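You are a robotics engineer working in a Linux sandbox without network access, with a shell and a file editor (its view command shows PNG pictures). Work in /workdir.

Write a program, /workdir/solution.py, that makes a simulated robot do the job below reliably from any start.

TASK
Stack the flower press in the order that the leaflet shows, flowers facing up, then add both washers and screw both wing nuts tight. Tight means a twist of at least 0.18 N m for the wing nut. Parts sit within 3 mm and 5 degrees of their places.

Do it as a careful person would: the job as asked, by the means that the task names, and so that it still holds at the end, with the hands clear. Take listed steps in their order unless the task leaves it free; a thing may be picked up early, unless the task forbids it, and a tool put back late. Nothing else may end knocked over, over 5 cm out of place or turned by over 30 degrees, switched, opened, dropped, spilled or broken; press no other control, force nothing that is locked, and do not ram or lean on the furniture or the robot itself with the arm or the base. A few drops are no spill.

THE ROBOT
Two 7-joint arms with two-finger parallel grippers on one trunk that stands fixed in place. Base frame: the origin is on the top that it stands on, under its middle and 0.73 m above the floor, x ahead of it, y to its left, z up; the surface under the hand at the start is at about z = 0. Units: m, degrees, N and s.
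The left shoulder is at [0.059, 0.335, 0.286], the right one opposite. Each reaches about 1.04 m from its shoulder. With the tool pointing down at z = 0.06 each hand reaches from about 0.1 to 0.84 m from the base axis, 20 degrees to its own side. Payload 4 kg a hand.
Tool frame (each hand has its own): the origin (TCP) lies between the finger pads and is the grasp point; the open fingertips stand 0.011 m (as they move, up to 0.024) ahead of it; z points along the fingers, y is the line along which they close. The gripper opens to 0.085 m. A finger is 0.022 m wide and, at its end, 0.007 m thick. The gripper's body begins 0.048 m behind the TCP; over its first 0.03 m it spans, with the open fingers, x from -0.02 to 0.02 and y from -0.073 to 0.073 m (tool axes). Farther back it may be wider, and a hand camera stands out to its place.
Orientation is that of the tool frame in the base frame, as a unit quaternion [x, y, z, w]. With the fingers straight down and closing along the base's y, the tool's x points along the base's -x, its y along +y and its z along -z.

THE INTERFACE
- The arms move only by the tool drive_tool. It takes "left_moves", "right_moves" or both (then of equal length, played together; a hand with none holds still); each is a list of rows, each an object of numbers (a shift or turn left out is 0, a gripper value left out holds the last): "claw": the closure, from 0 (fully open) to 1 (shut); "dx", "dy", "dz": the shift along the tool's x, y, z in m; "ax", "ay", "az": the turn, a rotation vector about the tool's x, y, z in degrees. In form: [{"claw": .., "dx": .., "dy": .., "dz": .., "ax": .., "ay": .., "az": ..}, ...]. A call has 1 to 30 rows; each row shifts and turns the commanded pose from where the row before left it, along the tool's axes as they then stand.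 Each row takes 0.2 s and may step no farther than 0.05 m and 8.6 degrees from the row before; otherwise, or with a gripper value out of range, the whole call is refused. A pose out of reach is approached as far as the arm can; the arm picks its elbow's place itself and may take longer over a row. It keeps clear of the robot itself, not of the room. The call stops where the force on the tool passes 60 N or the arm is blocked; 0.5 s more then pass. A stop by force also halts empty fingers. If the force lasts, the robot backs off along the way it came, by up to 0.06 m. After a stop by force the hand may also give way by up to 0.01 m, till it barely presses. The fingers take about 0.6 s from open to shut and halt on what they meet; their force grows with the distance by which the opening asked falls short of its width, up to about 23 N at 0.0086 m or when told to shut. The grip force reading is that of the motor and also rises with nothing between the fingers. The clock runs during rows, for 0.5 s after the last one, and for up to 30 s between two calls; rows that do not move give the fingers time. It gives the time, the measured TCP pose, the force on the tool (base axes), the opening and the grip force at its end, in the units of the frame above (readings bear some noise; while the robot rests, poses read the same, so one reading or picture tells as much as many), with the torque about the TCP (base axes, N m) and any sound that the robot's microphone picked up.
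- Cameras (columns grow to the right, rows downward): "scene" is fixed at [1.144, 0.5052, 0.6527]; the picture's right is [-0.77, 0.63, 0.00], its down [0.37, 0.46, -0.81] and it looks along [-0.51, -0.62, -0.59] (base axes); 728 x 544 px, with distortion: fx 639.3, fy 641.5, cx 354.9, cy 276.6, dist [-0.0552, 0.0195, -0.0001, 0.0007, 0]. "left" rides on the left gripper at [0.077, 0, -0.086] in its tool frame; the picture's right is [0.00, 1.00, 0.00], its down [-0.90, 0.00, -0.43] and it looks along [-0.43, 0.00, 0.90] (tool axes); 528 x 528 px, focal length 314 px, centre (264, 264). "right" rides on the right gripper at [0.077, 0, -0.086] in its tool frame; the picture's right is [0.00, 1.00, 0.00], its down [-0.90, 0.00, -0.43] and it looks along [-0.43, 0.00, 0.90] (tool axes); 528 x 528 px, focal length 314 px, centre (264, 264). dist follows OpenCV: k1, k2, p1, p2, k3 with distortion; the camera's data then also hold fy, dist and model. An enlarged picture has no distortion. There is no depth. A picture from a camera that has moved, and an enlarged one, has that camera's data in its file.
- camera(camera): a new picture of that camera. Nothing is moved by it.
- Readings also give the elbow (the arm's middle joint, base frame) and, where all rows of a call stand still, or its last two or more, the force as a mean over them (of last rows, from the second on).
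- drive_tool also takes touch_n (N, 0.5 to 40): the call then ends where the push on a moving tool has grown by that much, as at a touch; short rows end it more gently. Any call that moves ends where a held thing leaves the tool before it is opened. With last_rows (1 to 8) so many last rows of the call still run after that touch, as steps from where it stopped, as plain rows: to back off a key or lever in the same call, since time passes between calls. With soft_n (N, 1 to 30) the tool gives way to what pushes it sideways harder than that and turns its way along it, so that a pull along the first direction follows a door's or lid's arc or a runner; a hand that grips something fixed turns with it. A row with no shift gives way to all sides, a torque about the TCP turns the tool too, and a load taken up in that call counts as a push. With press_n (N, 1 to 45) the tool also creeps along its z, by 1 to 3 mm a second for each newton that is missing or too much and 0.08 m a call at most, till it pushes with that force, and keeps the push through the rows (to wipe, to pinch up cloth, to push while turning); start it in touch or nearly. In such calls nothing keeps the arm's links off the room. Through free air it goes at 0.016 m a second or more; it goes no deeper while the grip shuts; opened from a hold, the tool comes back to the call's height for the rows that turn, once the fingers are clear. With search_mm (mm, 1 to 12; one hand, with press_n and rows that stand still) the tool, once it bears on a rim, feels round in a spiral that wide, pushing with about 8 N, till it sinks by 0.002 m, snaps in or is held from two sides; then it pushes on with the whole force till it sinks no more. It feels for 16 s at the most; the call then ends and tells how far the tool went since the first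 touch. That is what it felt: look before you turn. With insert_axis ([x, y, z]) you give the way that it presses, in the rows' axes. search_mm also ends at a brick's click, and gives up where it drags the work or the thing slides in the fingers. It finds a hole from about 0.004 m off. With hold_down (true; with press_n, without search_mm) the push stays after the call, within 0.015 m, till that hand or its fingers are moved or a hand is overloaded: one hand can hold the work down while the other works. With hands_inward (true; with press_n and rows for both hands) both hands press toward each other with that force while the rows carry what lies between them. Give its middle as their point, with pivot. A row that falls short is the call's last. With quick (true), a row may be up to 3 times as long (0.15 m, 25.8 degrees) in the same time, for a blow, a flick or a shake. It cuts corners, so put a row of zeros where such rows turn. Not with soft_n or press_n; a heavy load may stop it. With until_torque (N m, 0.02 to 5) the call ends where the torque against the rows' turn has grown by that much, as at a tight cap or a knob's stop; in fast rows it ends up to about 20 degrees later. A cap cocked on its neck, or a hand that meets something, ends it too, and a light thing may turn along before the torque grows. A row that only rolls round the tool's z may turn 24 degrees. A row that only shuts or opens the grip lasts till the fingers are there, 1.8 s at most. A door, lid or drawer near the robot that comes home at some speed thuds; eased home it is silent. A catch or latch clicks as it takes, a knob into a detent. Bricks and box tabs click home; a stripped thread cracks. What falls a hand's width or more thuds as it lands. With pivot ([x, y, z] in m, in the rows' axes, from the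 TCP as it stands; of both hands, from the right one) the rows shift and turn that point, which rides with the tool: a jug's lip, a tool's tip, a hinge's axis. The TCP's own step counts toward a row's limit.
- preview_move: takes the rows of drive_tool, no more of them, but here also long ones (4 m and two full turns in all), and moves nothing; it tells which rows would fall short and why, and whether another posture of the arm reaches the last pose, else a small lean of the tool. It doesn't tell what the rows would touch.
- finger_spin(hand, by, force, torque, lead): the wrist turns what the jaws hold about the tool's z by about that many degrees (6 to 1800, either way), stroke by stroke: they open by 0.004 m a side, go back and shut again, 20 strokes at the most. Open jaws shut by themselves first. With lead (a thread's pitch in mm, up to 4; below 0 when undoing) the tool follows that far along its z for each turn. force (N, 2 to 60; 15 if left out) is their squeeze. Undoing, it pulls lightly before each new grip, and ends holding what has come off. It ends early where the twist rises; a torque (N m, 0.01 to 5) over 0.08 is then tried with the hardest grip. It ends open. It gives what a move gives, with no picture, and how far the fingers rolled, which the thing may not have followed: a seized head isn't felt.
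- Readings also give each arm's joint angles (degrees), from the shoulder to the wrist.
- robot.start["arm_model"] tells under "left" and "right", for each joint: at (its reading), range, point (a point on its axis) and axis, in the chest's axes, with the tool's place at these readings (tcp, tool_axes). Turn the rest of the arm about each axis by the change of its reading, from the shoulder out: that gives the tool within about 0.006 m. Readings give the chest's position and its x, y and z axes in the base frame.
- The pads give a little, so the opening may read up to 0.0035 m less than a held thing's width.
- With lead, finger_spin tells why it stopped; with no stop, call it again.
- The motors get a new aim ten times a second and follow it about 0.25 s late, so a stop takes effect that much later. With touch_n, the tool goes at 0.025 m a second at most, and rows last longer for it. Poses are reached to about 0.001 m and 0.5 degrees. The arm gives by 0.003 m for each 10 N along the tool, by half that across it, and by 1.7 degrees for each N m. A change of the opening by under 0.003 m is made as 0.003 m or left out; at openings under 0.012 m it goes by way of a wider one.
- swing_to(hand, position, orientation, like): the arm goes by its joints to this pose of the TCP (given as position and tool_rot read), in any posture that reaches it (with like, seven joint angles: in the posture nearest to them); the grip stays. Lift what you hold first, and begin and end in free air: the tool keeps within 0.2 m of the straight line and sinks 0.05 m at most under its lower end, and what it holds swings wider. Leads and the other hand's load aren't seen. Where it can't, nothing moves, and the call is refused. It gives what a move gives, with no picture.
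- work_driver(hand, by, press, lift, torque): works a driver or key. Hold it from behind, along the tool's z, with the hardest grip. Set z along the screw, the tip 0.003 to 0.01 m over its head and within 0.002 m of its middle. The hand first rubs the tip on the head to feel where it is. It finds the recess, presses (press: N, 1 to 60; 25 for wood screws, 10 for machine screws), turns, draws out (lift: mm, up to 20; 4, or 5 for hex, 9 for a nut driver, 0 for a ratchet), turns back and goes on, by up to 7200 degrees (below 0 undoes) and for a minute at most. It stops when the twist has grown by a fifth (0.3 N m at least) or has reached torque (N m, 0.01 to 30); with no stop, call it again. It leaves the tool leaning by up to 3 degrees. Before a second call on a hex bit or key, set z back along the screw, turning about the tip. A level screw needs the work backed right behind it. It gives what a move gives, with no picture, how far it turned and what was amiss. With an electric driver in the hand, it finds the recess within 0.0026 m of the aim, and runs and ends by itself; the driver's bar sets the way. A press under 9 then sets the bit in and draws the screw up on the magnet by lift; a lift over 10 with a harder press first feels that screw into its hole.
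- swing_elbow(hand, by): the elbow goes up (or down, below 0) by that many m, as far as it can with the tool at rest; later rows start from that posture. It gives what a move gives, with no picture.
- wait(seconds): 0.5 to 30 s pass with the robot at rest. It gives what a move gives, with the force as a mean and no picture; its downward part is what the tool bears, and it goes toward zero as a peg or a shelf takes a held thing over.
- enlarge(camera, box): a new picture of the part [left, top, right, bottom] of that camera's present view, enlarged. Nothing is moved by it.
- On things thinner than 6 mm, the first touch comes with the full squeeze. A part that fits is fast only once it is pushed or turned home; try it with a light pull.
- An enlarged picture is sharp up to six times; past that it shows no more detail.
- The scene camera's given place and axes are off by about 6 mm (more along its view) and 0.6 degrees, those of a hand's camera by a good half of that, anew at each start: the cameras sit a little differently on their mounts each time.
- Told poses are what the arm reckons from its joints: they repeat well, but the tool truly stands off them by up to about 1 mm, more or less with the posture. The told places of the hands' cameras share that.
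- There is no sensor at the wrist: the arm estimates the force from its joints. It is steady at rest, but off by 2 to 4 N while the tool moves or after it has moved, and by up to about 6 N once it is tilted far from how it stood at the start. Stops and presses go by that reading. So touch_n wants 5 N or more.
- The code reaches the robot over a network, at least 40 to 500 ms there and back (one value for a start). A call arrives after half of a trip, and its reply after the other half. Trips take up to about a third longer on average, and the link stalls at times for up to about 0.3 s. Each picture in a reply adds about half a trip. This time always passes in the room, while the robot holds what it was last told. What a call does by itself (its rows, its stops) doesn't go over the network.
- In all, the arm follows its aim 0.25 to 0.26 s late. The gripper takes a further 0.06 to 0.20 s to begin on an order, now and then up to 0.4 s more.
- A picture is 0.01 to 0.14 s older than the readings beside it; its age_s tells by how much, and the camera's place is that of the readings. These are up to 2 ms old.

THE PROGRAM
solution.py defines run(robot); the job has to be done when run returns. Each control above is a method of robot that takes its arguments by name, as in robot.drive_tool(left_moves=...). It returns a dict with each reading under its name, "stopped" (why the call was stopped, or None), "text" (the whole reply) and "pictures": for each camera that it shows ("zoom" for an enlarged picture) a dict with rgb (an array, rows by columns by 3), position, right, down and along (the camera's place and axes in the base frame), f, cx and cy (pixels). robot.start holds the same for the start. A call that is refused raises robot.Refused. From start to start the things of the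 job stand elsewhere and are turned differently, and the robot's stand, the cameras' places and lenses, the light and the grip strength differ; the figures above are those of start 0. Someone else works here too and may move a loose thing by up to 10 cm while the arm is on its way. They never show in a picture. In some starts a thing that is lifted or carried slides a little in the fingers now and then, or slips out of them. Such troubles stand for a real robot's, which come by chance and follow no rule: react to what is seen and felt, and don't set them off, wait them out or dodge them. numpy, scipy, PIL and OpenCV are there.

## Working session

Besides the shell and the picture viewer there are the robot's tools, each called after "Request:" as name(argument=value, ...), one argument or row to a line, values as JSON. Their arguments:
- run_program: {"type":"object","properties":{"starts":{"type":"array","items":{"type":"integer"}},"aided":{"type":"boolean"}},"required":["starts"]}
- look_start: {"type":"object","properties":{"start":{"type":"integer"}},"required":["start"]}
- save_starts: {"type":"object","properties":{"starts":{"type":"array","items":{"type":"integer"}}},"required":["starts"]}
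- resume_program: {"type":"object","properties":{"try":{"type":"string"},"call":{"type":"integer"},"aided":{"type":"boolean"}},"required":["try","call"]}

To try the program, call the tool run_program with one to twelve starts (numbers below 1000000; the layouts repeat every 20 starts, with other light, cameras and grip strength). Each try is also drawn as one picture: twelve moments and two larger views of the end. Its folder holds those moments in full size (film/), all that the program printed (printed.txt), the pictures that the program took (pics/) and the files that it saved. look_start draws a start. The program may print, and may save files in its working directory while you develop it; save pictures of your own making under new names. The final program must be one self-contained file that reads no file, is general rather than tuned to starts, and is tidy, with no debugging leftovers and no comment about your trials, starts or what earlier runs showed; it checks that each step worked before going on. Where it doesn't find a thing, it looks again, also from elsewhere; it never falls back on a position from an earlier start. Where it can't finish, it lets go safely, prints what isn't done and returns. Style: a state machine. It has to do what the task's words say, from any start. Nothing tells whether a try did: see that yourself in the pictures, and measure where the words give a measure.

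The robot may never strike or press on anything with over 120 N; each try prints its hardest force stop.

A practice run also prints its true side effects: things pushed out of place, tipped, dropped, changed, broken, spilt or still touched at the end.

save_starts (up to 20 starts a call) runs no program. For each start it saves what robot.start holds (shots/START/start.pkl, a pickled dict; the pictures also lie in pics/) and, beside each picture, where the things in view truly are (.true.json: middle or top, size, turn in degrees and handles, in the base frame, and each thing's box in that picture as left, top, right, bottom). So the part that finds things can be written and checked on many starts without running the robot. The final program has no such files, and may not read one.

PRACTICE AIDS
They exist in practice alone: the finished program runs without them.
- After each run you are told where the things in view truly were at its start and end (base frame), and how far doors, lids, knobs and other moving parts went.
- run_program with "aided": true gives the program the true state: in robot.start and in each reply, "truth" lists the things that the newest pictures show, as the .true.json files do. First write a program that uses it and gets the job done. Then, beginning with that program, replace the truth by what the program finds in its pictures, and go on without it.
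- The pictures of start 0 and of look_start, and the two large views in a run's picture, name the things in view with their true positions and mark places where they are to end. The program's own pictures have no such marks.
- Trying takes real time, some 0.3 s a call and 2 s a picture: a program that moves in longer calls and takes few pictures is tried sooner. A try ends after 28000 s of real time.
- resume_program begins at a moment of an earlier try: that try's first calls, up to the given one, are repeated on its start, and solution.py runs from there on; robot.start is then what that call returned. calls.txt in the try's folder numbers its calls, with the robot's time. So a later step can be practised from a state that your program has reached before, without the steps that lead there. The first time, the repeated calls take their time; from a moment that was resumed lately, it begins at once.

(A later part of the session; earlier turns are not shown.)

```bash
cd /workdir; cut -c1-200 runs/045_start135/printed.txt | grep -v "^     q " | sed -n '/take_nut/,$p' | head -220
```

```text
> take_nut ('nut', 1) t 499.0 n 343 cpu 44
     plan right [ 0.332  0.092  0.116 40.     0.   ] 1.225
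     stock nut 339,96,15.2 y122 t119 s0.69 | nut 329,229,15.2 y-134 t119 s0.44 | nut 384,22,17.0 y48 t0 s0.50 | nut 313,210,17.0 y48 t0 s0.43 | nut 437,-37,15.2 y50 t119 s0.55 | nut 292,188,17.0 y48 t
     nut [0.337 0.094 0.011] 120.752 132.053 0.224 0.972
     plan right [ 0.333  0.09   0.116 42.698  0.   ] 1.385
> stand_nut ('nut', 1) t 524.1 n 351 cpu 50
     wedged r p [332.4  90.7  37.4] [42.7  0.3] err [-0.9  0.6  0.6] F [-0.3, 0.0, 2.0] w 0.0129  
> take_nut ('nut', 1) t 533.2 n 357 cpu 50
     plan right [ 0.333  0.09   0.116 42.698  0.   ] 1.386
     stock nut 439,-36,15.2 y42 t119 s0.53 | nut 328,227,15.2 y-134 t119 s0.43 | nut 385,22,17.0 y40 t0 s0.50 | nut 304,201,17.0 y48 t0 s0.42 | nut 403,41,17.0 y48 t0 s0.50 | nut 325,81,17.0 y56 t0 s0
     nut [0.326 0.082 0.017] 55.707 0.987 0.009 0.86
     plan right [ 0.326  0.082  0.116 55.707  0.   ] 1.243
> lift_nut ('nut', 1) t 547.8 n 365 cpu 56
     grasp r p [324.6  81.8  35. ] [55.9  0. ] err [-0.5  0.1 -0.1] F [1.3, 0.5, 0.3] w 0.0136  
> start_nut ('nut', 1) t 551.1 n 367 cpu 56
     plan right [  0.492   0.126   0.127 160.      0.   ] 0.674
     bolt [ 0.652 -0.695]
     in hand [-0.  -0.   0.5] [-0.4  0.   0.1] 1.0
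     stop r p [465.5 135.7  98. ] [160.2   0.1] err [-0.1 -0.1  5.4] F [1.1, -0.8, 0.0] w 0.0136 stopped in row 1 (right hand): the force on the tool changed by as much as was asked; the  
     nut on the bolt [-0.196  0.677 -2.77 ]
     started r p [465.1 136.9  97.6] [-20.2   0.1] err [ 0.2 -0.4  3.6] F [-0.3, -2.8, 4.8] w 0.0136  
> screw_nut ('nut', 1) t 573.1 n 378 cpu 56
     nut on bolt [0.152 0.855 5.473] 157.258 0.406
     eased 22.27 {}
> hold_press ('nut', 1) t 573.1 n 379 cpu 57
     plan right [  0.526   0.035   0.131 270.    -60.   ] 0.673
     stop r p [525.7  35.4  84.7] [-90.3 -60.2] err [-0.7  0.1  8.9] F [0.5, -3.4, 0.9] w 0.0 stopped in row 1 (right hand): the force on the tool changed by as much as was asked; the  
     bear [-0.004 -0.214 -2.689] [-1.0, -3.1, 5.1] [  0.526   0.035   0.084 -89.959 -60.385]
     bear [-0.507 -0.239 -5.428] [-1.2, -4.9, 9.9] [  0.526   0.035   0.084 -90.111 -60.565]
     bear [-0.812 -0.71  -8.141] [-0.6, -4.2, 14.4] [  0.526   0.035   0.084 -90.053 -60.927]
     bear [ -1.216  -0.96  -10.767] [-1.0, -4.8, 18.2] [  0.526   0.035   0.083 -90.053 -60.927]
     bear [ -1.42   -1.331 -12.6  ] [-0.2, -3.9, 21.6] [  0.526   0.035   0.083 -90.067 -61.331]
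     holding r p [525.9  35.   83.2] [-90.1 -61.3] err [ 1.4  1.3 12.6] F [-0.2, -3.9, 21.6] w 0.0  
     plan left [ 0.466  0.137  0.122 20.     0.   ] 0.589
> screw_nut ('nut', 1) t 595.6 n 389 cpu 59
     nut on bolt [-0.696  0.433  4.995] 157.577 1.78
     eased 22.589 {}
     plan left [  0.465   0.137   0.122 337.577   0.   ] -0.077
     stroke [464.7 138.1  90.9] az -157 F [-4.5, 5.7, 11.5] Tz 0.06 w 13.6 [([0.512, 0.089, 0.041], 135.0), ([0.466, 0.136, 0.08], -157.0)]  holder [525.9  35.   83.1] [0.0, -3.8, 21.5]
> screw_nut ('nut', 1) t 609.7 n 395 cpu 60
     nut on bolt [-0.148 -0.747  4.081] 23.458 0.754
     eased -111.53 {}
     plan left [ 0.465  0.136  0.122 23.458  0.   ] 0.679
     stroke [465.  137.8  90.2] az -157 F [0.7, 4.5, 10.2] Tz 0.01 w 13.3 [([0.512, 0.089, 0.041], 135.0), ([0.466, 0.136, 0.079], 35.0)]  holder [526.   35.   83.1] [0.0, -3.8, 21.3]
     stroke [465.2 137.8  90.5] az -156 F [-2.8, 4.8, 10.7] Tz 0.07 w 12.2 [([0.512, 0.089, 0.041], 134.0), ([0.466, 0.136, 0.079], -135.0)]  holder [526.   35.1  83.1] [0.1, -3.8, 21.3]
     stroke [465.1 137.9  91.7] az -156 F [-3.3, 4.6, 16.3] Tz 0.11 w 12.2 [([0.512, 0.089, 0.041], 134.0), ([0.466, 0.136, 0.078], 46.0)]  holder [526.1  35.1  83.1] [0.0, -3.8, 21.7]
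     stroke [465.4 138.2  91.5] az -156 F [-3.1, 6.7, 15.1] Tz 0.10 w 12.2 [([0.512, 0.089, 0.041], 134.0), ([0.466, 0.136, 0.078], -134.0)]  holder [526.   35.1  83.1] [-0.2, -3.7, 21.5]
> screw_nut ('nut', 1) t 652.0 n 410 cpu 61
     nut on bolt [ 1.408 -0.552  3.128] 46.054 0.551
     eased -88.934 {}
     plan left [ 0.466  0.136  0.122 46.054  0.   ] 0.621
     stroke [465.4 137.8  91.8] az -134 F [-3.1, 7.8, 1.9] Tz 0.05 w 13.6 [([0.512, 0.089, 0.041], 134.0), ([0.466, 0.136, 0.077], 46.0)]  holder [526.1  35.1  83.1] [0.0, -3.8, 21.7]
     stroke [465.9 138.2  92. ] az -134 F [-3.0, 7.3, 2.6] Tz 0.08 w 13.6 [([0.512, 0.089, 0.041], 134.0), ([0.466, 0.136, 0.077], -134.0)]  holder [526.2  35.1  83.7] [0.1, -4.1, 23.0]
     stroke [466.  138.   91.6] az -134 F [-4.5, 5.8, 0.5] Tz 0.12 w 13.6 [([0.513, 0.089, 0.041], 134.0), ([0.466, 0.136, 0.076], 47.0)]  holder [526.3  35.1  83.6] [0.1, -3.8, 22.6]
     stroke [466.  138.   91.6] az -134 F [-3.4, 7.1, 2.2] Tz 0.09 w 13.6 [([0.513, 0.089, 0.041], 134.0), ([0.466, 0.136, 0.076], -133.0)]  holder [526.3  35.   83.6] [0.1, -3.9, 22.6]
> screw_nut ('nut', 1) t 691.4 n 425 cpu 62
     nut on bolt [0.815 0.196 1.269] 47.358 0.779
     eased -87.63 {}
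     plan left [ 0.467  0.136  0.122 47.358  0.   ] 0.618
     stroke [466.1 137.7  91. ] az -133 F [-4.5, 4.6, -1.2] Tz 0.05 w 13.6 [([0.513, 0.089, 0.041], 134.0), ([0.467, 0.136, 0.075], 48.0)]  holder [526.4  35.1  83.6] [0.1, -3.8, 22.6]
> screw_nut ('nut', 1) t 703.8 n 431 cpu 63
     nut on bolt [0.165 0.164 0.772] 48.062 0.615
     eased -86.926 {}
> tighten_nut ('nut', 1) t 703.8 n 432 cpu 64
     nut on bolt [-0.067 -0.055  0.754] 47.711 0.464
     plan left [ 0.467  0.136  0.122 47.711  0.   ] 0.616
     [467.3 136.2  91.4] az 25 F [-1.6, 0.1, -1.1] Tz 0.02 w 13.6 [([0.513, 0.089, 0.041], 134.0), ([0.467, 0.136, 0.075], 25.0)]  holder [526.4  35.   83.6] [0.4, -3.6, 22.7]
     [467.1 136.3  91.4] az 3 F [-0.9, -0.5, -0.1] Tz 0.13 w 13.6 [([0.513, 0.089, 0.041], 134.0), ([0.467, 0.136, 0.075], 3.0)]  holder [526.4  35.   83.6] [0.1, -3.7, 22.9]
     [467.  136.5  91.4] az -20 F [-2.8, 3.0, -2.3] Tz 0.10 w 13.6 [([0.513, 0.089, 0.041], 134.0), ([0.467, 0.136, 0.075], -20.0)]  holder [526.4  35.   83.6] [0.1, -3.9, 22.9]
     [467.  136.6  91.5] az -42 F [-2.4, 2.7, -2.3] Tz 0.02 w 13.6 [([0.513, 0.089, 0.041], 134.0), ([0.467, 0.136, 0.075], -42.0)]  holder [526.5  35.   83.6] [0.2, -3.7, 22.9]
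     [467.  136.9  91.5] az -65 F [-0.9, 3.5, -1.2] Tz 0.05 w 13.6 [([0.513, 0.089, 0.041], 134.0), ([0.467, 0.136, 0.075], -64.0)]  holder [526.5  35.   83.6] [0.4, -3.7, 22.9]
     [467.  137.2  91.6] az -87 F [-3.6, 4.7, -2.9] Tz -0.02 w 13.6 [([0.513, 0.089, 0.041], 134.0), ([0.467, 0.137, 0.075], -86.0)]  holder [526.5  34.9  83.7] [0.4, -3.8, 22.7]
     [467.6 138.1  91.6] az -110 F [-4.0, 6.4, -3.0] Tz 0.02 w 13.6 [([0.514, 0.089, 0.041], 134.0), ([0.468, 0.137, 0.075], -109.0)]  holder [526.7  34.9  83.7] [0.7, -3.7, 22.7]
     [467.6 138.2  91.8] az -132 F [-3.3, 7.3, -3.9] Tz 0.04 w 13.6 [([0.514, 0.089, 0.041], 134.0), ([0.468, 0.137, 0.075], -131.0)]  holder [526.8  34.8  83.8] [0.6, -3.7, 22.7]
> tighten_nut ('nut', 1) t 724.5 n 444 cpu 65
     nut on bolt [1.88  0.832 0.246] 49.222 0.634
     plan left [ 0.469  0.137  0.122 49.222  0.   ] 0.608
     [468.8 136.9  91.9] az 26 F [-0.8, 2.3, -2.0] Tz 0.13 w 13.6 [([0.514, 0.089, 0.041], 134.0), ([0.469, 0.137, 0.075], -154.0)]  holder [526.5  34.8  83.7] [0.5, -3.8, 22.8]
     [468.6 137.1  91.9] az 4 F [-1.9, 2.1, -1.6] Tz 0.11 w 13.6 [([0.514, 0.089, 0.041], 133.0), ([0.469, 0.137, 0.075], -176.0)]  holder [526.5  34.8  83.7] [0.4, -3.7, 22.7]
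     [468.6 137.5  91.7] az -18 F [-3.5, 2.8, -2.1] Tz 0.03 w 13.6 [([0.514, 0.089, 0.041], 133.0), ([0.469, 0.137, 0.075], 162.0)]  holder [526.5  34.8  83.7] [0.5, -3.7, 22.7]
     [468.6 137.7  91.7] az -41 F [-3.4, 2.1, -1.4] Tz 0.16 w 13.6 [([0.514, 0.089, 0.041], 133.0), ([0.469, 0.137, 0.074], 139.0)]  holder [526.6  34.8  83.7] [0.6, -3.8, 22.6]
     [468.6 138.   91.7] az -64 F [-4.6, 4.3, -1.5] Tz 0.09 w 13.6 [([0.514, 0.089, 0.041], 133.0), ([0.469, 0.137, 0.074], 117.0)]  holder [526.6  34.8  83.7] [0.4, -3.8, 22.9]
     [468.4 138.2  91.5] az -86 F [-6.1, 3.9, -2.5] Tz 0.06 w 13.6 [([0.514, 0.089, 0.041], 133.0), ([0.469, 0.137, 0.074], 95.0)]  holder [526.6  34.8  83.7] [0.6, -3.8, 22.9]
     [468.5 138.6  91.5] az -108 F [-4.7, 5.8, -2.5] Tz 0.00 w 13.6 [([0.514, 0.089, 0.041], 133.0), ([0.469, 0.137, 0.074], 72.0)]  holder [526.7  34.8  83.7] [0.7, -3.9, 22.6]
     [468.7 138.8  91.4] az -131 F [-5.5, 7.3, -1.6] Tz 0.09 w 13.6 [([0.515, 0.089, 0.041], 133.0), ([0.469, 0.137, 0.074], 51.0)]  holder [526.8  34.7  83.7] [0.5, -3.8, 22.5]
> tighten_nut ('nut', 1) t 742.6 n 456 cpu 66
     nut on bolt [ 0.856  0.408 -0.351] 51.133 0.41
     plan left [ 0.47   0.137  0.122 51.133  0.   ] 0.596
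     [469.8 137.7  91.5] az 28 F [2.0, -0.1, -1.5] Tz 0.16 w 13.6 [([0.515, 0.089, 0.041], 133.0), ([0.469, 0.137, 0.074], 28.0)]  holder [526.6  34.8  83.7] [0.4, -3.7, 22.4]
     [469.7 137.7  91.5] az 6 F [0.1, 1.1, -2.8] Tz 0.12 w 13.6 [([0.515, 0.089, 0.041], 133.0), ([0.469, 0.138, 0.074], 6.0)]  holder [526.6  34.8  83.7] [0.4, -3.6, 22.6]
     [469.6 137.7  91.5] az -17 F [1.1, -0.6, -3.6] Tz -0.05 w 13.6 [([0.515, 0.089, 0.041], 133.0), ([0.469, 0.138, 0.074], -16.0)]  holder [526.6  34.7  83.7] [0.6, -3.7, 22.6]
     [469.3 137.8  91.5] az -39 F [0.2, 0.3, -1.1] Tz 0.11 w 13.6 [([0.515, 0.089, 0.041], 133.0), ([0.469, 0.138, 0.074], -39.0)]  holder [526.6  34.7  83.7] [0.5, -4.2, 23.2]
     [469.3 137.9  91.5] az -62 F [-1.1, 0.3, -0.7] Tz 0.08 w 13.6 [([0.515, 0.089, 0.041], 133.0), ([0.469, 0.138, 0.074], -61.0)]  holder [526.7  34.7  83.7] [0.8, -3.7, 22.3]
     [469.3 138.3  91.3] az -84 F [-1.3, 2.1, -3.1] Tz 0.00 w 13.6 [([0.515, 0.089, 0.041], 133.0), ([0.47, 0.138, 0.074], -83.0)]  holder [526.8  34.7  83.7] [0.5, -3.7, 22.4]
     [469.4 138.8  91.3] az -107 F [-5.0, 1.5, -2.5] Tz 0.13 w 13.6 [([0.515, 0.09, 0.041], 133.0), ([0.47, 0.138, 0.074], -105.0)]  holder [526.9  34.7  83.6] [0.9, -3.9, 22.4]
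     [469.7 139.6  91.4] az -129 F [-3.9, 3.4, -2.3] Tz 0.13 w 13.6 [([0.515, 0.09, 0.041], 133.0), ([0.471, 0.138, 0.074], -127.0)]  holder [527.   34.7  83.5] [1.0, -3.7, 22.3]
> tighten_nut ('nut', 1) t 759.8 n 468 cpu 67
     nut on bolt [ 0.842  1.027 -0.844] 53.429 0.698
     plan left [ 0.471  0.138  0.122 53.429  0.   ] 0.581
     [470.7 138.6  91.7] az 31 F [0.6, 0.9, -1.9] Tz 0.07 w 13.6 [([0.515, 0.09, 0.041], 133.0), ([0.471, 0.138, 0.074], -149.0)]  holder [526.6  34.9  83.5] [0.7, -3.1, 22.0]
     [470.7 138.7  91.7] az 8 F [0.3, 0.0, -1.2] Tz -0.08 w 13.6 [([0.515, 0.09, 0.041], 132.0), ([0.47, 0.138, 0.074], -171.0)]  holder [526.6  34.9  83.5] [0.8, -3.4, 22.3]
     [470.5 138.9  91.7] az -14 F [1.2, 1.6, -2.3] Tz 0.02 w 13.6 [([0.515, 0.09, 0.041], 132.0), ([0.47, 0.138, 0.074], 166.0)]  holder [526.6  34.9  83.5] [0.8, -3.2, 22.1]
     [470.2 139.1  91.7] az -36 F [0.4, 1.5, -2.7] Tz 0.03 w 13.6 [([0.515, 0.09, 0.041], 132.0), ([0.47, 0.138, 0.074], 145.0)]  holder [526.6  34.9  83.5] [0.8, -3.5, 22.5]
     [470.2 139.2  91.7] az -59 F [-2.9, 2.2, -4.1] Tz 0.13 w 13.6 [([0.515, 0.09, 0.041], 132.0), ([0.47, 0.138, 0.073], 123.0)]  holder [526.6  34.9  83.5] [0.9, -3.0, 22.3]
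     [470.1 139.4  91.7] az -82 F [-2.4, 2.6, -2.8] Tz 0.14 w 13.6 [([0.515, 0.09, 0.041], 132.0), ([0.471, 0.139, 0.073], 101.0)]  holder [526.6  34.9  83.4] [0.8, -3.7, 22.3]
     [470.1 139.2  91.9] az -104 F [-3.2, 0.7, -3.3] Tz -0.07 w 13.3 [([0.515, 0.09, 0.041], 132.0), ([0.471, 0.139, 0.073], 89.0)]  holder [526.7  35.   83.5] [1.0, -3.4, 22.3]
     [469.9 138.7  91.9] az -110 F [-3.9, 1.0, -5.1] Tz -0.04 w 12.9 [([0.515, 0.09, 0.041], 132.0), ([0.471, 0.139, 0.073], 89.0)]  holder [526.7  35.   83.5] [0.9, -3.2, 22.3]
     [469.8 138.9  91.9] az -116 F [-4.2, 2.7, -1.1] Tz 0.10 w 12.9 [([0.515, 0.09, 0.041], 132.0), ([0.471, 0.139, 0.073], 84.0)]  holder [526.8  34.9  83.5] [1.0, -3.3, 22.2]
     [469.8 139.   91.9] az -121 F [-4.8, 4.6, -2.1] Tz 0.12 w 12.9 [([0.515, 0.09, 0.041], 132.0), ([0.471, 0.139, 0.073], 79.0)]  holder [526.8  34.9  83.5] [1.0, -3.3, 22.3]
     [469.8 139.2  91.9] az -127 F [-3.8, 1.8, -2.4] Tz 0.13 w 12.9 [([0.516, 0.09, 0.041], 132.0), ([0.471, 0.139, 0.073], 73.0)]  holder [526.8  34.9  83.5] [1.1, -3.3, 22.3]
> tighten_nut ('nut', 1) t 780.9 n 483 cpu 68
     nut on bolt [ 0.687  0.046 -1.877] 73.868 0.986
     plan left [ 0.471  0.138  0.122 73.868  0.   ] 0.441
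     [471.4 139.   91.3] az 51 F [2.5, 0.1, -2.2] Tz 0.18 w 13.6 [([0.515, 0.09, 0.041], 132.0), ([0.471, 0.139, 0.073], 51.0)]  holder [526.6  34.9  83.4] [0.8, -3.1, 22.0]
     [471.4 139.1  91.3] az 29 F [1.7, -1.1, -0.2] Tz 0.09 w 13.6 [([0.515, 0.09, 0.041], 132.0), ([0.471, 0.139, 0.073], 29.0)]  holder [526.7  34.9  83.4] [0.6, -3.1, 21.7]
     [471.3 139.3  91.3] az 6 F [1.6, 1.4, 0.0] Tz -0.01 w 13.6 [([0.515, 0.09, 0.041], 132.0), ([0.471, 0.139, 0.073], 7.0)]  holder [526.6  34.9  83.4] [0.8, -3.5, 22.4]
     [471.  139.6  91.3] az -16 F [-1.2, 1.7, -1.8] Tz 0.06 w 13.6 [([0.515, 0.09, 0.041], 132.0), ([0.471, 0.139, 0.073], -13.0)]  holder [526.6  34.9  83.4] [0.8, -3.4, 22.1]
     [471.2 139.5  91.6] az -39 F [-1.6, 4.4, -4.0] Tz -0.09 w 12.9 [([0.515, 0.09, 0.041], 132.0), ([0.471, 0.139, 0.073], -18.0)]  holder [526.6  34.9  83.4] [0.8, -3.5, 22.4]
     [471.1 139.7  91.6] az -44 F [-1.3, 2.9, 0.0] Tz 0.23 w 12.2 [([0.515, 0.09, 0.041], 132.0), ([0.471, 0.139, 0.073], -21.0)]  holder [526.6  34.9  83.4] [0.5, -3.9, 22.6]
     [473.1 140.7  92. ] az -48 F [3.9, 4.5, -3.6] Tz 0.87 w 13.3 [([0.517, 0.09, 0.041], 131.0), ([0.473, 0.14, 0.073], -23.0)]  holder [526.6  34.6  83.5] [0.4, -4.2, 22.7]
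     [475.5 141.9  92.4] az -53 F [4.7, 6.2, -2.7] Tz 1.29 w 15.0 [([0.518, 0.09, 0.042], 129.0), ([0.476, 0.141, 0.074], -24.0)]  holder [526.5  34.3  83.5] [0.1, -4.9, 22.7]
> check_nut ('nut', 1) t 799.0 n 496 cpu 69
     nut on bolt [ 5.684  2.59  -3.277] 155.549 1.586
     plan right [ 0.524  0.094  0.258 46.     0.   ] 0.666
     press [0.518 0.093 0.064] 128.184
     STEP DONE 13 job503.pkl
> take_nut ('nut', -1) t 818.6 n 503 cpu 71
     plan right [ 0.385  0.022  0.116 40.     0.   ] 1.198
     stock nut 441,-36,17.0 y48 t0 s0.54 | nut 386,20,17.0 y48 t0 s0.50 | nut 460,-16,17.0 y48 t0 s0.53 | nut 405,37,17.0 y48 t0 s0.45
     nut [0.386 0.018 0.017] 52.703 4.638 -0.018 0.34
> take_nut ('nut', -1) t 822.8 n 506 cpu 76
     plan right [ 0.441 -0.036  0.116 48.     0.   ] 1.241
     stock nut 545,-73,15.2 y50 t119 s0.62 | nut 443,-37,17.0 y40 t0 s0.49 | nut 461,-18,17.0 y40 t0 s0.49
     nut [ 0.452 -0.028  0.017] 37.05 2.855 -0.012 0.258
> take_nut ('nut', -1) t 830.4 n 509 cpu 82
     plan right [  0.541  -0.069   0.116 -40.      0.   ] 1.295
     stock nut 545,-74,15.2 y74 t119 s0.73 | nut 645,29,17.0 y40 t0 s0.55 | nut 464,-22,15.2 y-134 t119 s0.47 | nut 576,-172,17.0 y40 t0 s0.52 | nut 589,-159,17.0 y48 t0 s0.46 | nut 680,-67,17.0 y48 t
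     nut [ 0.543 -0.072  0.01 ] 60.213 87.718 0.35 0.858
     plan right [  0.539  -0.069   0.116 -30.64    0.   ] 1.432
> stand_nut ('nut', -1) t 851.8 n 516 cpu 87
     stop r p [539.6 -68.5  35.8] [-30.5   0.1] err [1.3 0.9 3.6] F [1.3, 0.1, 1.7] w 0.018 stopped in row 5 (right hand): the held thing left the tool; the commanded pose is now the 
     wedged r p [538.4 -69.4  37.6] [-30.5  -0.3] err [ 0.1 -0.1  0.4] F [2.2, 1.6, 2.4] w 0.0129  
> take_nut ('nut', -1) t 862.3 n 522 cpu 87
     plan right [  0.539  -0.069   0.116 -30.64    0.   ] 1.435
     stock nut 554,-79,15.2 y50 t119 s0.72 | nut 463,-22,15.2 y-134 t119 s0.46 | nut 577,-171,17.0 y40 t0 s0.52 | nut 646,31,17.0 y48 t0 s0.44 | nut 588,-160,17.0 y48 t0 s0.46
     nut [ 0.551 -0.079  0.01 ] 52.633 87.562 0.343 0.876
     plan right [  0.547  -0.076   0.116 -38.257   0.   ] 1.42
> stand_nut ('nut', -1) t 877.4 n 530 cpu 93
     wedged r p [547.  -75.4  37.3] [-38.5   0.1] err [-0.4  0.4  0.5] F [1.4, -1.6, -0.1] w 0.0129  
> take_nut ('nut', -1) t 886.3 n 536 cpu 93
     plan right [  0.547  -0.076   0.116 -38.257   0.   ] 1.422
     stock nut 650,34,15.2 y-134 t119 s0.45 | nut 463,-22,15.2 y-134 t119 s0.47 | nut 578,-171,17.0 y40 t0 s0.48 | nut 539,-67,17.0 y128 t0 s0.46
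     nut [ 0.539 -0.066  0.017] 125.074 0.704 -0.008 0.888
     plan right [  0.539  -0.066   0.116 305.074   0.   ] 1.16
> lift_nut ('nut', -1) t 902.4 n 545 cpu 99
     grasp r p [538.6 -66.8  34.8] [-55.    0.1] err [-0.1 -0.3  0.4] F [0.3, 0.1, 0.0] w 0.0136  
> start_nut ('nut', -1) t 905.8 n 547 cpu 99
     plan right [  0.583   0.027   0.127 150.      0.   ] 0.661
     bolt [ 0.379 -0.434]
     in hand [-0.4  0.8  0.3] [-0.8 -0.3  0.1] 1.0
     stop r p [559.2  39.8  98.1] [150.3  -0.1] err [-0.   0.4  5.6] F [-0.1, -0.6, 0.6] w 0.0136 stopped in row 1 (right hand): the force on the tool changed by as much as was asked; the  
     nut on the bolt [-0.116 -0.372 -2.526]
     started r p [559.3  40.2  97.5] [-29.8  -0.4] err [-0.5 -0.3  3.4] F [-1.1, -1.2, 5.8] w 0.0136  
> screw_nut ('nut', -1) t 928.5 n 556 cpu 99
     nut on bolt [ 0.493 -0.048  4.642] 150.087 0.301
     eased 21.904 {1: 27.365634128679147}
> hold_press ('nut', -1) t 928.5 n 557 cpu 100
     plan right [  0.466   0.11    0.131 180.    -60.   ] 0.693
     stop r p [466.  110.1  83.3] [-180.   -60.1] err [-0.5 -0.1  7.5] F [-2.0, -2.9, 1.2] w 0.0 stopped in row 1 (right hand): the force on the tool changed by as much as was asked; the  
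     bear [-0.319 -0.108 -2.788] [-2.2, -4.2, 5.4] [  0.466   0.11    0.083 180.    -60.257]
     bear [-0.737 -0.51  -5.677] [-2.1, -3.9, 8.7] [  0.466   0.11    0.083 179.876 -60.414]
     bear [-0.856 -0.811 -8.465] [-3.6, -5.5, 13.3] [  0.466   0.11    0.083 179.819 -60.67 ]
     bear [ -1.434  -1.313 -11.378] [-3.4, -5.2, 16.7] [  0.466   0.11    0.083 179.838 -61.025]
     bear [ -1.862  -1.814 -14.03 ] [-4.5, -6.2, 20.5] [  0.466   0.11    0.083 179.839 -61.181]
     bear [ -2.572  -2.516 -15.367] [-4.0, -5.3, 22.6] [  0.466   0.11    0.082 179.957 -61.439]
     holding r p [466.2 110.1  82.5] [180.  -61.4] err [ 2.6  2.5 15.4] F [-4.0, -5.3, 22.6] w 0.0  
     plan left [ 0.56   0.04   0.122 40.     0.   ] 0.614
> screw_nut ('nut', -1) t 946.9 n 567 cpu 101
     nut on bolt [-0.947  0.749  4.875] 150.966 1.87
     eased 22.783 {1: 27.365634128679147}
     plan left [  0.559   0.041   0.122 330.966   0.   ] -0.144
     stroke [559.8  42.1  91. ] az -164 F [0.2, 6.9, 10.4] Tz 0.07 w 13.6 [([0.519, 0.091, 0.041], 129.0), ([0.56, 0.04, 0.08], 16.0)]  holder [466.7 110.4  82.4] [-2.6, -4.4, 22.1]
> screw_nut ('nut', -1) t 961.5 n 573 cpu 102
     nut on bolt [ 0.58  -0.891  4.456] 16.131 0.617
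     eased -112.053 {1: 27.365634128679147}
     plan left [ 0.56   0.04   0.122 16.131  0.   ] 0.613
     stroke [559.5  41.3  90.8] az -163 F [-1.1, 7.5, 11.5] Tz 0.19 w 13.6 [([0.519, 0.091, 0.041], 128.0), ([0.56, 0.04, 0.079], -159.0)]  holder [467.  110.5  82.4] [-2.1, -3.9, 21.7]
     stroke [559.3  41.4  90.4] az -164 F [-4.6, 5.6, 8.5] Tz 0.19 w 12.2 [([0.519, 0.091, 0.041], 128.0), ([0.56, 0.04, 0.079], 38.0)]  holder [467.1 110.6  82.3] [-1.9, -3.7, 21.8]
     stroke [560.7  41.7  91.5] az -163 F [-1.6, 4.1, 11.2] Tz 0.04 w 12.2 [([0.52, 0.091, 0.041], 128.0), ([0.561, 0.04, 0.078], -141.0)]  holder [467.3 110.6  82.3] [-1.5, -3.4, 21.3]
     stroke [561.   41.8  91.8] az -163 F [-3.9, 1.8, 11.7] Tz -0.01 w 12.2 [([0.52, 0.091, 0.041], 128.0), ([0.561, 0.04, 0.078], 38.0)]  holder [467.4 110.5  82.3] [-1.2, -3.3, 21.6]
> screw_nut ('nut', -1) t 1004.1 n 588 cpu 103
     nut on bolt [ 1.124 -0.346  3.129] 39.017 0.722
     eased -89.167 {1: 27.365634128679147}
     plan left [ 0.561  0.04   0.122 39.017  0.   ] 0.685
     stroke [560.6  41.5  92.1] az -141 F [-2.7, 3.6, -0.6] Tz 0.06 w 13.6 [([0.52, 0.091, 0.041], 128.0), ([0.561, 0.04, 0.077], -141.0)]  holder [467.5 110.6  82.3] [-0.7, -3.3, 21.2]
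     stroke [560.   40.9  91.9] az -141 F [-3.7, 5.2, -1.6] Tz 0.07 w 13.6 [([0.52, 0.091, 0.041], 128.0), ([0.561, 0.039, 0.077], 40.0)]  holder [467.5 110.5  82.3] [-1.1, -3.4, 21.4]
     stroke [560.4  41.   90.9] az -141 F [-5.1, 2.2, -0.8] Tz 0.01 w 13.6 [([0.52, 0.091, 0.041], 128.0), ([0.561, 0.04, 0.076], -140.0)]  holder [467.6 110.6  82.3] [-0.8, -3.4, 21.3]
     stroke [560.3  40.8  91.7] az -141 F [-1.9, 2.3, 1.9] Tz -0.07 w 13.6 [([0.52, 0.091, 0.041], 128.0), ([0.561, 0.039, 0.076], 42.0)]  holder [467.6 110.5  82.3] [-1.0, -3.5, 21.5]
> screw_nut ('nut', -1) t 1048.0 n 603 cpu 105
     nut on bolt [0.241 0.037 1.375] 42.139 0.449
     eased -86.045 {1: 27.365634128679147}
     plan left [ 0.561  0.04   0.122 42.139  0.   ] 0.669
     stroke [559.7  40.4  92.2] az -138 F [-2.9, 4.2, 2.6] Tz -0.02 w 13.6 [([0.52, 0.091, 0.041], 128.0), ([0.561, 0.039, 0.075], -137.0)]  holder [467.6 110.5  82.3] [-1.0, -3.4, 21.4]
> screw_nut ('nut', -1) t 1061.1 n 609 cpu 106
     nut on bolt [-0.084  0.167  0.84 ] 43.594 0.544
     eased -84.59 {1: 27.365634128679147}
> tighten_nut ('nut', -1) t 1061.1 n 610 cpu 106
     nut on bolt [0.014 0.09  0.781] 43.37 0.811
     plan left [ 0.561  0.04   0.122 43.37   0.   ] 0.662
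     [561.4  40.1  92.1] az 21 F [-1.1, -0.3, -1.1] Tz 0.00 w 13.6 [([0.52, 0.091, 0.041], 128.0), ([0.561, 0.039, 0.075], -159.0)]  holder [467.6 110.5  82.3] [-0.8, -3.3, 21.8]
     [561.4  40.2  92.1] az -2 F [-0.8, 0.7, -2.8] Tz -0.04 w 13.6 [([0.52, 0.091, 0.041], 128.0), ([0.561, 0.039, 0.075], 178.0)]  holder [467.6 110.6  82.3] [-1.0, -3.3, 21.6]
     [561.3  40.2  92.1] az -24 F [0.7, -0.6, -2.8] Tz 0.04 w 13.6 [([0.52, 0.091, 0.041], 128.0), ([0.561, 0.039, 0.075], 156.0)]  holder [467.6 110.6  82.3] [-0.8, -3.3, 21.5]
     [561.1  40.4  92.2] az -47 F [0.9, 2.8, -2.9] Tz 0.01 w 13.6 [([0.52, 0.091, 0.041], 128.0), ([0.561, 0.039, 0.075], 133.0)]  holder [467.6 110.6  82.3] [-1.0, -3.4, 21.6]
     [561.   40.6  92.1] az -69 F [0.0, 1.3, -2.0] Tz -0.01 w 13.6 [([0.52, 0.091, 0.041], 128.0), ([0.561, 0.039, 0.075], 111.0)]  holder [467.6 110.6  82.3] [-0.8, -3.1, 21.3]
     [560.9  41.   92. ] az -92 F [-1.1, 2.3, -2.2] Tz 0.08 w 13.6 [([0.52, 0.091, 0.041], 128.0), ([0.561, 0.04, 0.075], 89.0)]  holder [467.6 110.6  82.3] [-0.8, -3.2, 21.6]
     [560.8  41.3  91.9] az -114 F [-2.4, 1.3, -2.8] Tz 0.03 w 13.6 [([0.52, 0.091, 0.041], 128.0), ([0.561, 0.04, 0.075], 66.0)]  holder [467.6 110.6  82.3] [-0.6, -3.3, 21.6]
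     [560.6  41.4  91.9] az -137 F [-3.2, 3.5, -2.6] Tz 0.15 w 13.6 [([0.52, 0.091, 0.041], 128.0), ([0.561, 0.04, 0.075], 44.0)]  holder [468.  110.5  82.4] [-0.5, -3.0, 21.3]
> tighten_nut ('nut', -1) t 1080.5 n 622 cpu 107
     nut on bolt [ 0.379 -0.21   0.254] 44.758 0.505
     plan left [ 0.561  0.04   0.122 44.758  0.   ] 0.653
```

```bash
cd /workdir; cut -c1-150 runs/045_start135/printed.txt | grep -v "^     q " | grep -v "^     bear" | sed -n '/t 1080.5/,$p' | grep -v "w 13.6 \[" | grep -v "stock nut" | cut -c1-140 | head -90; sed -n 1,131p dev/p1_geometry.py
```

```text
> tighten_nut ('nut', -1) t 1080.5 n 622 cpu 107
     nut on bolt [ 0.379 -0.21   0.254] 44.758 0.505
     plan left [ 0.561  0.04   0.122 44.758  0.   ] 0.653
> tighten_nut ('nut', -1) t 1098.5 n 634 cpu 108
     nut on bolt [ 0.19   0.305 -0.216] 45.352 0.618
     plan left [ 0.562  0.04   0.122 45.352  0.   ] 0.649
> tighten_nut ('nut', -1) t 1116.3 n 646 cpu 109
     nut on bolt [ 0.156  0.054 -0.803] 46.925 0.399
     plan left [ 0.562  0.04   0.122 46.925  0.   ] 0.638
> tighten_nut ('nut', -1) t 1134.0 n 658 cpu 110
     nut on bolt [-0.141 -0.027 -1.5  ] 50.108 0.324
     plan left [ 0.562  0.04   0.122 50.108  0.   ] 0.617
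     [561.6  40.9  92.4] az -40 F [-0.3, 4.4, -1.3] Tz 0.01 w 12.9 [([0.52, 0.091, 0.041], 129.0), ([0.562, 0.04, 0.073], 161.0)]  holder [4
     [561.7  40.8  92.4] az -45 F [-1.3, 3.7, -1.2] Tz -0.04 w 12.9 [([0.52, 0.091, 0.041], 129.0), ([0.562, 0.04, 0.073], 156.0)]  holder [
     [561.7  40.7  92.4] az -51 F [-2.5, 5.4, -2.6] Tz -0.07 w 12.2 [([0.521, 0.091, 0.041], 129.0), ([0.562, 0.04, 0.073], 150.0)]  holder 
     [561.6  40.8  92.4] az -56 F [-2.9, 3.8, 0.0] Tz 0.14 w 12.2 [([0.521, 0.091, 0.041], 129.0), ([0.562, 0.04, 0.073], 145.0)]  holder [4
     [561.6  40.7  92.4] az -62 F [-3.3, 3.6, -2.2] Tz 0.14 w 12.2 [([0.521, 0.091, 0.041], 129.0), ([0.562, 0.04, 0.073], 139.0)]  holder [
     [561.7  40.8  92.4] az -68 F [-2.6, 4.2, -2.2] Tz 0.24 w 12.2 [([0.521, 0.091, 0.041], 129.0), ([0.562, 0.04, 0.073], 134.0)]  holder [
     [561.7  40.8  92.4] az -73 F [-1.9, 4.4, -1.8] Tz 0.16 w 12.2 [([0.521, 0.091, 0.041], 129.0), ([0.562, 0.04, 0.073], 128.0)]  holder [
     [561.7  40.7  92.3] az -79 F [-2.3, 3.2, -1.4] Tz 0.16 w 12.2 [([0.521, 0.091, 0.041], 129.0), ([0.562, 0.04, 0.073], 123.0)]  holder [
     [561.7  40.7  92.3] az -84 F [-3.7, 3.7, -0.8] Tz 0.05 w 12.2 [([0.521, 0.091, 0.041], 129.0), ([0.562, 0.04, 0.073], 117.0)]  holder [
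     [561.6  40.7  92.3] az -90 F [-2.2, 3.3, -1.0] Tz 0.14 w 12.2 [([0.521, 0.091, 0.041], 129.0), ([0.562, 0.04, 0.073], 111.0)]  holder [
     [561.6  40.7  92.3] az -96 F [-1.3, 4.7, -1.8] Tz 0.09 w 12.2 [([0.521, 0.091, 0.041], 129.0), ([0.562, 0.04, 0.073], 106.0)]  holder [
     [561.6  40.7  92.3] az -101 F [-3.8, 4.0, -0.1] Tz 0.15 w 12.2 [([0.521, 0.091, 0.041], 129.0), ([0.562, 0.04, 0.073], 100.0)]  holder 
     [561.7  40.7  92.3] az -106 F [-4.3, 3.6, -2.2] Tz 0.69 w 12.9 [([0.521, 0.091, 0.041], 129.0), ([0.562, 0.039, 0.073], 98.0)]  holder 
     [559.6  38.7  92.4] az -111 F [-4.3, 0.9, -1.8] Tz 1.30 w 13.9 [([0.52, 0.09, 0.041], 126.0), ([0.56, 0.037, 0.073], 96.0)]  holder [46
> check_nut ('nut', -1) t 1162.2 n 680 cpu 111
     nut on bolt [-2.426 -2.861 -2.098] 96.646 1.207
     plan right [ 0.518  0.089  0.258 46.     0.   ] 0.666
     press [0.52  0.092 0.063] 126.111
     STEP DONE 14 job687.pkl
> revisit_press ('nut', 1) t 1181.9 n 687 cpu 113
     plan right [  0.481   0.146   0.122 160.      0.   ] 0.672
> screw_nut ('nut', 1) t 1187.0 n 688 cpu 113
     bolt [-0.299 -1.416]
> search ('nut', 1) t 1187.0 n 690 cpu 114
     plan right [ 0.632 -0.095  0.253 46.    12.   ] 0.551
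> take_nut ('nut', 1) t 1192.6 n 692 cpu 119
     plan right [ 0.578 -0.171  0.116 40.     0.   ] 1.181
     nut [ 0.588 -0.163  0.017] 52.485 4.853 -0.016 0.258
> take_nut ('nut', 1) t 1200.6 n 695 cpu 126
     plan right [ 0.634 -0.225  0.116 48.     0.   ] 1.166
> take_nut ('nut', 1) t 1210.0 n 697 cpu 131
     plan right [ 0.405  0.037  0.116 48.     0.   ] 1.155
     nut [0.407 0.04  0.017] 36.488 1.134 -0.009 0.287
> take_nut ('nut', 1) t 1219.0 n 700 cpu 138
     plan right [ 0.442 -0.035  0.116 40.     0.   ] 1.242
     nut [ 0.443 -0.038  0.017] 52.744 4.369 -0.014 0.33
> take_nut ('nut', 1) t 1229.0 n 703 cpu 145
     plan right [ 0.462 -0.019  0.116 48.     0.   ] 1.186
     nut [ 0.464 -0.016  0.017] 37.064 3.564 -0.01 0.317
> take_nut ('nut', 1) t 1238.2 n 706 cpu 152
     plan right [ 0.606 -0.143  0.116 48.     0.   ] 1.143
     nut [ 0.62  -0.129  0.017] 37.454 4.655 -0.011 0.255
> take_nut ('nut', 1) t 1248.1 n 709 cpu 158
     plan right [ 0.644 -0.214  0.116 48.     0.   ] 1.148
> take_nut ('nut', 1) t 1256.8 n 711 cpu 163
     plan right [ 0.665 -0.088  0.116 48.     0.   ] 1.225
     nut [ 0.682 -0.066  0.017] 37.076 4.349 -0.028 0.278
> take_nut ('nut', 1) t 1264.0 n 714 cpu 170
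     plan left [ 0.652  0.033  0.116 48.     0.   ] 1.21
     stock 
Setback: the nut is not where it was seen.
> recover ('nut', 1) t 1280.5 n 717 cpu 175
> revisit_press ('nut', 1) t 1285.9 n 718 cpu 175
     plan left [ 0.481  0.144  0.122 20.     0.   ] 0.6
> screw_nut ('nut', 1) t 1288.6 n 719 cpu 175
     nut on bolt [-0.178  0.337 -0.668] 158.682 1.788
     eased 32.571 {1: 27.365634128679147, -1: -29.464917726996276}
> hold_press ('nut', 1) t 1288.6 n 720 cpu 176
     plan right [  0.523   0.037   0.131 255.    -55.   ] 0.436
     stop r p [522.8  36.9  84.3] [-104.9  -55.2] err [-0.5  0.3  7.1] F [-0.1, -2.6, 0.1] w 0.0 stopped in row 1 (right hand): the force on
     holding r p [522.4  36.8  83.8] [-104.6  -56.3] err [ 0.7  1.9 13. ] F [-0.4, -4.0, 20.9] w 0.0  
     plan left [ 0.481  0.145  0.122 20.     0.   ] 0.524
> screw_nut ('nut', 1) t 1311.5 n 730 cpu 177
     nut on bolt [-0.258  0.243 -1.545] 158.753 1.909
     eased 32.642 {1: 27.365634128679147, -1: -29.464917726996276}
> tighten_nut ('nut', 1) t 1311.5 n 731 cpu 178
     nut on bolt [-0.017 -0.01  -1.531] 158.821 1.791
     plan left [  0.481   0.145   0.122 338.821   0.   ] -0.038
     [480.  146.3  92.3] az -44 F [0.5, 5.0, -2.9] Tz -0.07 w 12.9 [([0.52, 0.09, 0.041], 126.0), ([0.481, 0.144, 0.073], -27.0)]  holder [5
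     [480.3 146.   92.3] az -49 F [0.9, 5.8, -0.2] Tz 0.26 w 12.2 [([0.52, 0.09, 0.041], 126.0), ([0.481, 0.144, 0.073], -27.0)]  holder [52
> check_nut ('nut', 1) t 1325.2 n 739 cpu 179
     nut on bolt [ 0.091  0.561 -2.528] 154.332 1.306
     plan left [   0.52     0.092    0.258 -134.       0.   ] 0.65
     press [0.518 0.094 0.063] 126.455
     STEP DONE 15 job746.pkl
> revisit_press ('nut', -1) t 1344.8 n 746 cpu 181
     plan left [ 0.558  0.041  0.122 40.     0.   ] 0.639
> screw_nut ('nut', -1) t 1351.1 n 747 cpu 181
"""Assemble a flower press with a two-armed robot.

The leaflet gives the order of the sheets. Each sheet, the lid and the washers are
threaded onto the two bolts of the base; each wing nut is stood up, set on its bolt
and turned until it is tight. The file holds, in this order: geometry, vision, the
arms, and the state machine that does the job.
"""
import copy
import itertools
from collections import Counter
from dataclasses import dataclass

import cv2
import numpy as np
from scipy.optimize import least_squares
from scipy.spatial.transform import Rotation

# The kit; lengths are in metres.
PLATE_SIZE = (0.160, 0.055)
HOLE_X = 0.066
HOLE_RADIUS = 0.0038
FLOWERS = ("fern", "poppy", "marigold", "lavender")
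KIT = (*FLOWERS, *5 * ["spacer"], "lid")
THICKNESS = {"base": 0.014, "lid": 0.012, "spacer": 0.004, **dict.fromkeys(FLOWERS, 0.0025)}
BOARD_SIZE = (0.76, 0.33)
BOARD_COLOUR = (110, 128, 142)
BOARD_Z = 0.008
RAIL_Z = 0.015
BOLT_TOP_Z = 0.074
BOLT_RADIUS = 0.003
BOLT_FLAT_RADIUS = 0.002
BOLT_CHAMFER = 0.0012
WASHER_RADIUS = 0.009
WASHER_BORE = 0.0033
WASHER_THICKNESS = 0.0016
HUB_RADIUS = 0.0067
HUB_HEIGHT = 0.009
WING_RADIUS = 0.017
WING_TIP = 0.012
NUT_HEIGHT = 0.0186
THREAD_PITCH = 0.001
WING_OUTLINE = 0.001 * np.array([(6.7, 1.5), (9.2, 2.2), (16.5, 10.5), (16.9, 12.0), (16.2, 16.0),
                                 (14.9, 17.9), (13.0, 18.6), (9.7, 18.0), (8.6, 16.8), (5.2, 9.0)])
LEAFLET_SIZE = (0.420, 0.3035)
LEAFLET_SLOPE = np.radians(60.0)
LEAFLET_CELL = (0.0803, 0.088)
LEAFLET_TOP_ROW = 0.0765

UP = np.array([0.0, 0.0, 1.0])


class Setback(Exception):
    """A step did not work out; the state machine decides how to go on."""


# ---------------------------------------------------------------- geometry

def unit(v):
    return v / np.maximum(np.linalg.norm(v, axis=-1, keepdims=True), 1e-12)


def wrap(angle, period=360.0):
    return (angle + period / 2) % period - period / 2


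def heading(angle):
    """Level unit vector at an angle (degrees) from the base's x."""
    a = np.radians(angle)
    return np.stack([np.cos(a), np.sin(a), np.zeros_like(a)], axis=-1)


def bearing(v):
    return float(np.degrees(np.arctan2(v[1], v[0])))


def at_height(point, z):
    return np.array([point[0], point[1], z])


def gap(a, b):
    """Level distance between two points."""
    return float(np.hypot(a[0] - b[0], a[1] - b[1]))


def rigid(rotation, origin):
    frame = np.eye(4)
    frame[:3, :3], frame[:3, 3] = rotation, origin
    return frame


def level_frame(origin, yaw):
    return rigid(Rotation.from_euler("z", yaw, degrees=True).as_matrix(), origin)


def translated(frame, shift):
    return rigid(frame[:3, :3], frame[:3, 3] + shift)


def nudge(step):
    """Frame for a small shift (m) and rotation vector (radians)."""
    return rigid(cv2.Rodrigues(np.array(step[3:6], float))[0], step[:3])


def apply(frame, points):
    return np.asarray(points) @ frame[:3, :3].T + frame[:3, 3]


def invert(frame):
    return rigid(frame[:3, :3].T, -frame[:3, :3].T @ frame[:3, 3])


def tilt_of(frame):
    return float(np.degrees(np.arccos(np.clip(frame[2, 2], -1, 1))))


def box_corners(xs, ys, zs):
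    return np.array(list(itertools.product(xs, ys, zs)))


def ring(radius, count, z=0.0):
    """Points on a circle about the z axis, and their outward normals."""
    normals = heading(np.arange(count) * 360.0 / count)
    return normals * radius + z * UP, normals


def fingertip_reach(opening):
    """How far the fingertips stand ahead of the TCP; they swing forward as they close."""
    return float(np.interp(opening, [0.0, 0.017, 0.034, 0.055, 0.07, 0.085],
                           [0.0240, 0.0238, 0.0227, 0.0196, 0.0160, 0.0110]))
```

```bash
cd /workdir; grep -n "def find_nut_on_bolt" -A32 dev/p3_parts.py; grep -n "^class Part" -B2 -A40 dev/p3_parts.py; sed -n 1,40p dev/p3_parts.py | cut -c1-170; cat dev/cheap.py res.sh res2.sh
```

```text
475:def find_nut_on_bolt(view, top, seat):
476-    """The frame of the nut that sits on a bolt, or None. The bolt's top, seen in its bore, tells how high it sits."""
477-    fits = []
478-    for z in np.linspace(seat, BOLT_TOP_Z - 0.002, 3):
479-        overlap, nut = match_nut(view, at_height(top, z), NUT_STANDING, 0.0006)
480-        for place in (nut[:3, 3], at_height(top, z)) if overlap > 0.3 else ():
481-            frame, support = fit_nut(view, rigid(nut[:3, :3], place), (0.0015, 0.0015, 0.003, 0.01, 0.01, 0.15))
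482-            fits.append((support - 10 * gap(frame[:3, 3], top), frame))
483-    merit, frame = max(fits, key=lambda fit: fit[0], default=(0.0, None))
484-    if merit < 0.5 or frame[2, 3] < seat - 0.004:
485-        return None
486-    flat, score = seek(view, ring_outline(BOLT_FLAT_RADIUS), at_height(frame[:3, 3], BOLT_TOP_Z), 0.002, 0.0001)
487-    sight = nut_middle(frame) - view.frame[:3, 3]
488-    if score > 0.55 and gap(sight, 0 * UP) > 0.02:
489-        frame = translated(frame, sight * ((flat - nut_middle(frame))[:2] @ sight[:2]) / (sight[:2] @ sight[:2]))
490-    return frame
491-
492-
142-
143-@dataclass(eq=False)
144:class Part:
145-    """A loose part as it was last seen.
146-
147-    The frame of a plate or washer lies in its top face, a plate's with x toward the head of its
148-    print. `under` is the kind of plate that lies on it.
149-    """
150-    kind: str
151-    frame: np.ndarray
152-    score: float = 1.0
153-    under: str = None
154-    view: View = None
155-
156-    @property
157-    def centre(self):
158-        return nut_middle(self.frame) if self.kind == "nut" else self.frame[:3, 3]
159-
160-    @property
161-    def yaw(self):
162-        return bearing(self.frame[:3, 0])
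163-
164-    def corners(self, margin=0.0):
165-        """Points whose hull holds the part with a margin."""
166-        if self.kind == "nut":
167-            points = np.vstack(nut_bodies())
168-        elif self.kind == "washer":
169-            points = np.vstack([ring(WASHER_RADIUS, 16, z)[0] for z in (0.0, -WASHER_THICKNESS)])
170-        else:
171-            points = box_corners(*np.outer(PLATE_SIZE, (0.5, -0.5)), (0.0, -THICKNESS[self.kind]))
172-        return apply(self.frame, points + margin * np.sign(points - points.mean(0)))
173-
174-    def overlap(self, other, margin=0.0):
175-        """What share of a plate's area two plates have in common as seen from above, and its middle."""
176-        x, y = np.add(PLATE_SIZE, margin) / 2
177-        corners = [apply(p.frame, [(x, y, 0), (-x, y, 0), (-x, -y, 0), (x, -y, 0)])[:, :2] for p in (self, other)]
178-        area, common = cv2.intersectConvexConvex(*[np.float32(c * 1000) for c in corners])
179-        if area <= 0:
180-            return 0.0, None
181-        return area / 1e6 / np.prod(PLATE_SIZE), at_height(common.reshape(-1, 2).mean(0) / 1000, self.centre[2])
182-
183-    def is_same(self, other):
184-        """Whether two sightings of plates have too much in common to be of two plates."""
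# ---------------------------------------------------------------- the board and the leaflet

def blueness(rgb):
    return log_colour(rgb) @ np.float32([0.0, -1.0, 1.0])


def whiteness(rgb):
    return log_colour(rgb).min(-1)


def find_board(view):
    """Frame of the blue board, x along it and y toward the robot."""
    patch = Patch(view, level_frame((0.5, 0.0, BOARD_Z), 0.0), (1.1, 1.4), 0.005)
    score, middle, yaw = find_rectangle(patch, blueness, BOARD_SIZE, 0.12)
    if score < 0.4:
        raise Setback("the board is not in sight")
    return level_frame(middle, yaw if heading(yaw + 90) @ middle < 0 else yaw + 180)


def board_margin(board, points):
    """How far inside the board's edge points lie, as seen from above."""
    return (np.divide(BOARD_SIZE, 2) - np.abs(apply(invert(board), points)[..., :2])).min(-1)


def board_colour_in(view, board):
    """The board's colour in a picture; the colours of the parts are judged against it."""
    patch = Patch(view, board, np.subtract(BOARD_SIZE, 0.04), 0.004)
    if patch.seen.sum() < 50:
        raise Setback("the board is not in sight")
    tone = log_colour(patch.rgb) @ np.float32([0.87, -0.13, -0.73])
    return patch.colour(tone < np.percentile(tone[patch.seen], 35))


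def colour_gains(view, board):
    """Factors for red, green and blue that give the board its true tint in a picture."""
    gains = BOARD_COLOUR / np.maximum(board_colour_in(view, board), 1.0)
    return gains / np.prod(gains) ** (1 / 3)


class Ground:
class Cheap(Job):
    def start_nut(self):
        arm,load=self.arm,self.arm.load
        zoom=arm.look_closely(nut_middle(arm.frame@load.frame),0.02)
        self.update_load(zoom,*find_held_nut(zoom,load.frame))
        note('CHEAP level',lean_to_level(load.frame),load.frame[:3,3]*1000,'stroke',self.best(self.stroke_plans(arm,range(0,360,10)))[1],'hold',self.best(self.holding_plans())[1])
        if abs(lean_to_level(load.frame)) > 5 or abs(load.frame[0, 3]) > 0.006: return self.put_down
        plans=[Plan(arm,[raised(p,CARRY_Z),p],0.03) for x in (-0.3,-0.2,-0.1,0,0.1,0.2,0.3) for y in (-0.2,) for az in range(0,360,45) for l in (0,25) for p in [np.array([*apply(self.room.board,(x,y,0))[:2],0.05,az,l])]]
        plan=self.go(self.choose(plans)); arm.move(plan.poses[1]); self.gone.append(plan.poses[1]); arm.release(0.03,CARRY_Z)
        self.room.post_radius,self.room.post_top=WING_RADIUS,self.seat+NUT_HEIGHT
        return self.step_done()
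    def small_parts_in(self,*a):
        return [p for p in Job.small_parts_in(self,*a) if all(gap(p.centre,g)>0.05 for g in self.gone) or board_margin(self.room.board,p.centre)>0]
def run(robot):
    job=Cheap(Counted(robot)); job.gone=[]; job.run(job.next_step)
#!/bin/bash
# res.sh runs/X/jobN.pkl [state] : build a solution that resumes from that pickle
cd /workdir; ./emb.sh $1 >/dev/null; N=$(basename $1 .pkl); N=${N#job}
cat > /tmp/x.py <<P
def run(robot):
    job=restore(Counted(robot,$N),'emb.pkl'); job.run(job.${2:-next_step})
P
./build.sh dev/dbg.py dev/_emb.py /tmp/x.py; echo call $N
#!/bin/bash
# res2.sh runs/X/jobN.pkl CALL state [python code] : resume at any call from an earlier pickle
cd /workdir; ./emb.sh $1 >/dev/null
cat > /tmp/x.py <<P
def run(robot):
    job=restore(Counted(robot,$2),'emb.pkl')
    for a in job.arms:
        a.reading=robot.start; a.aim=a.frame; a.parked=a.pose[2]>0.35
    job.arm=min(job.arms,key=lambda a:a.pose[2])
    $4
    job.run(job.$3)
P
./build.sh dev/dbg.py dev/_emb.py /tmp/x.py; echo call $2
```

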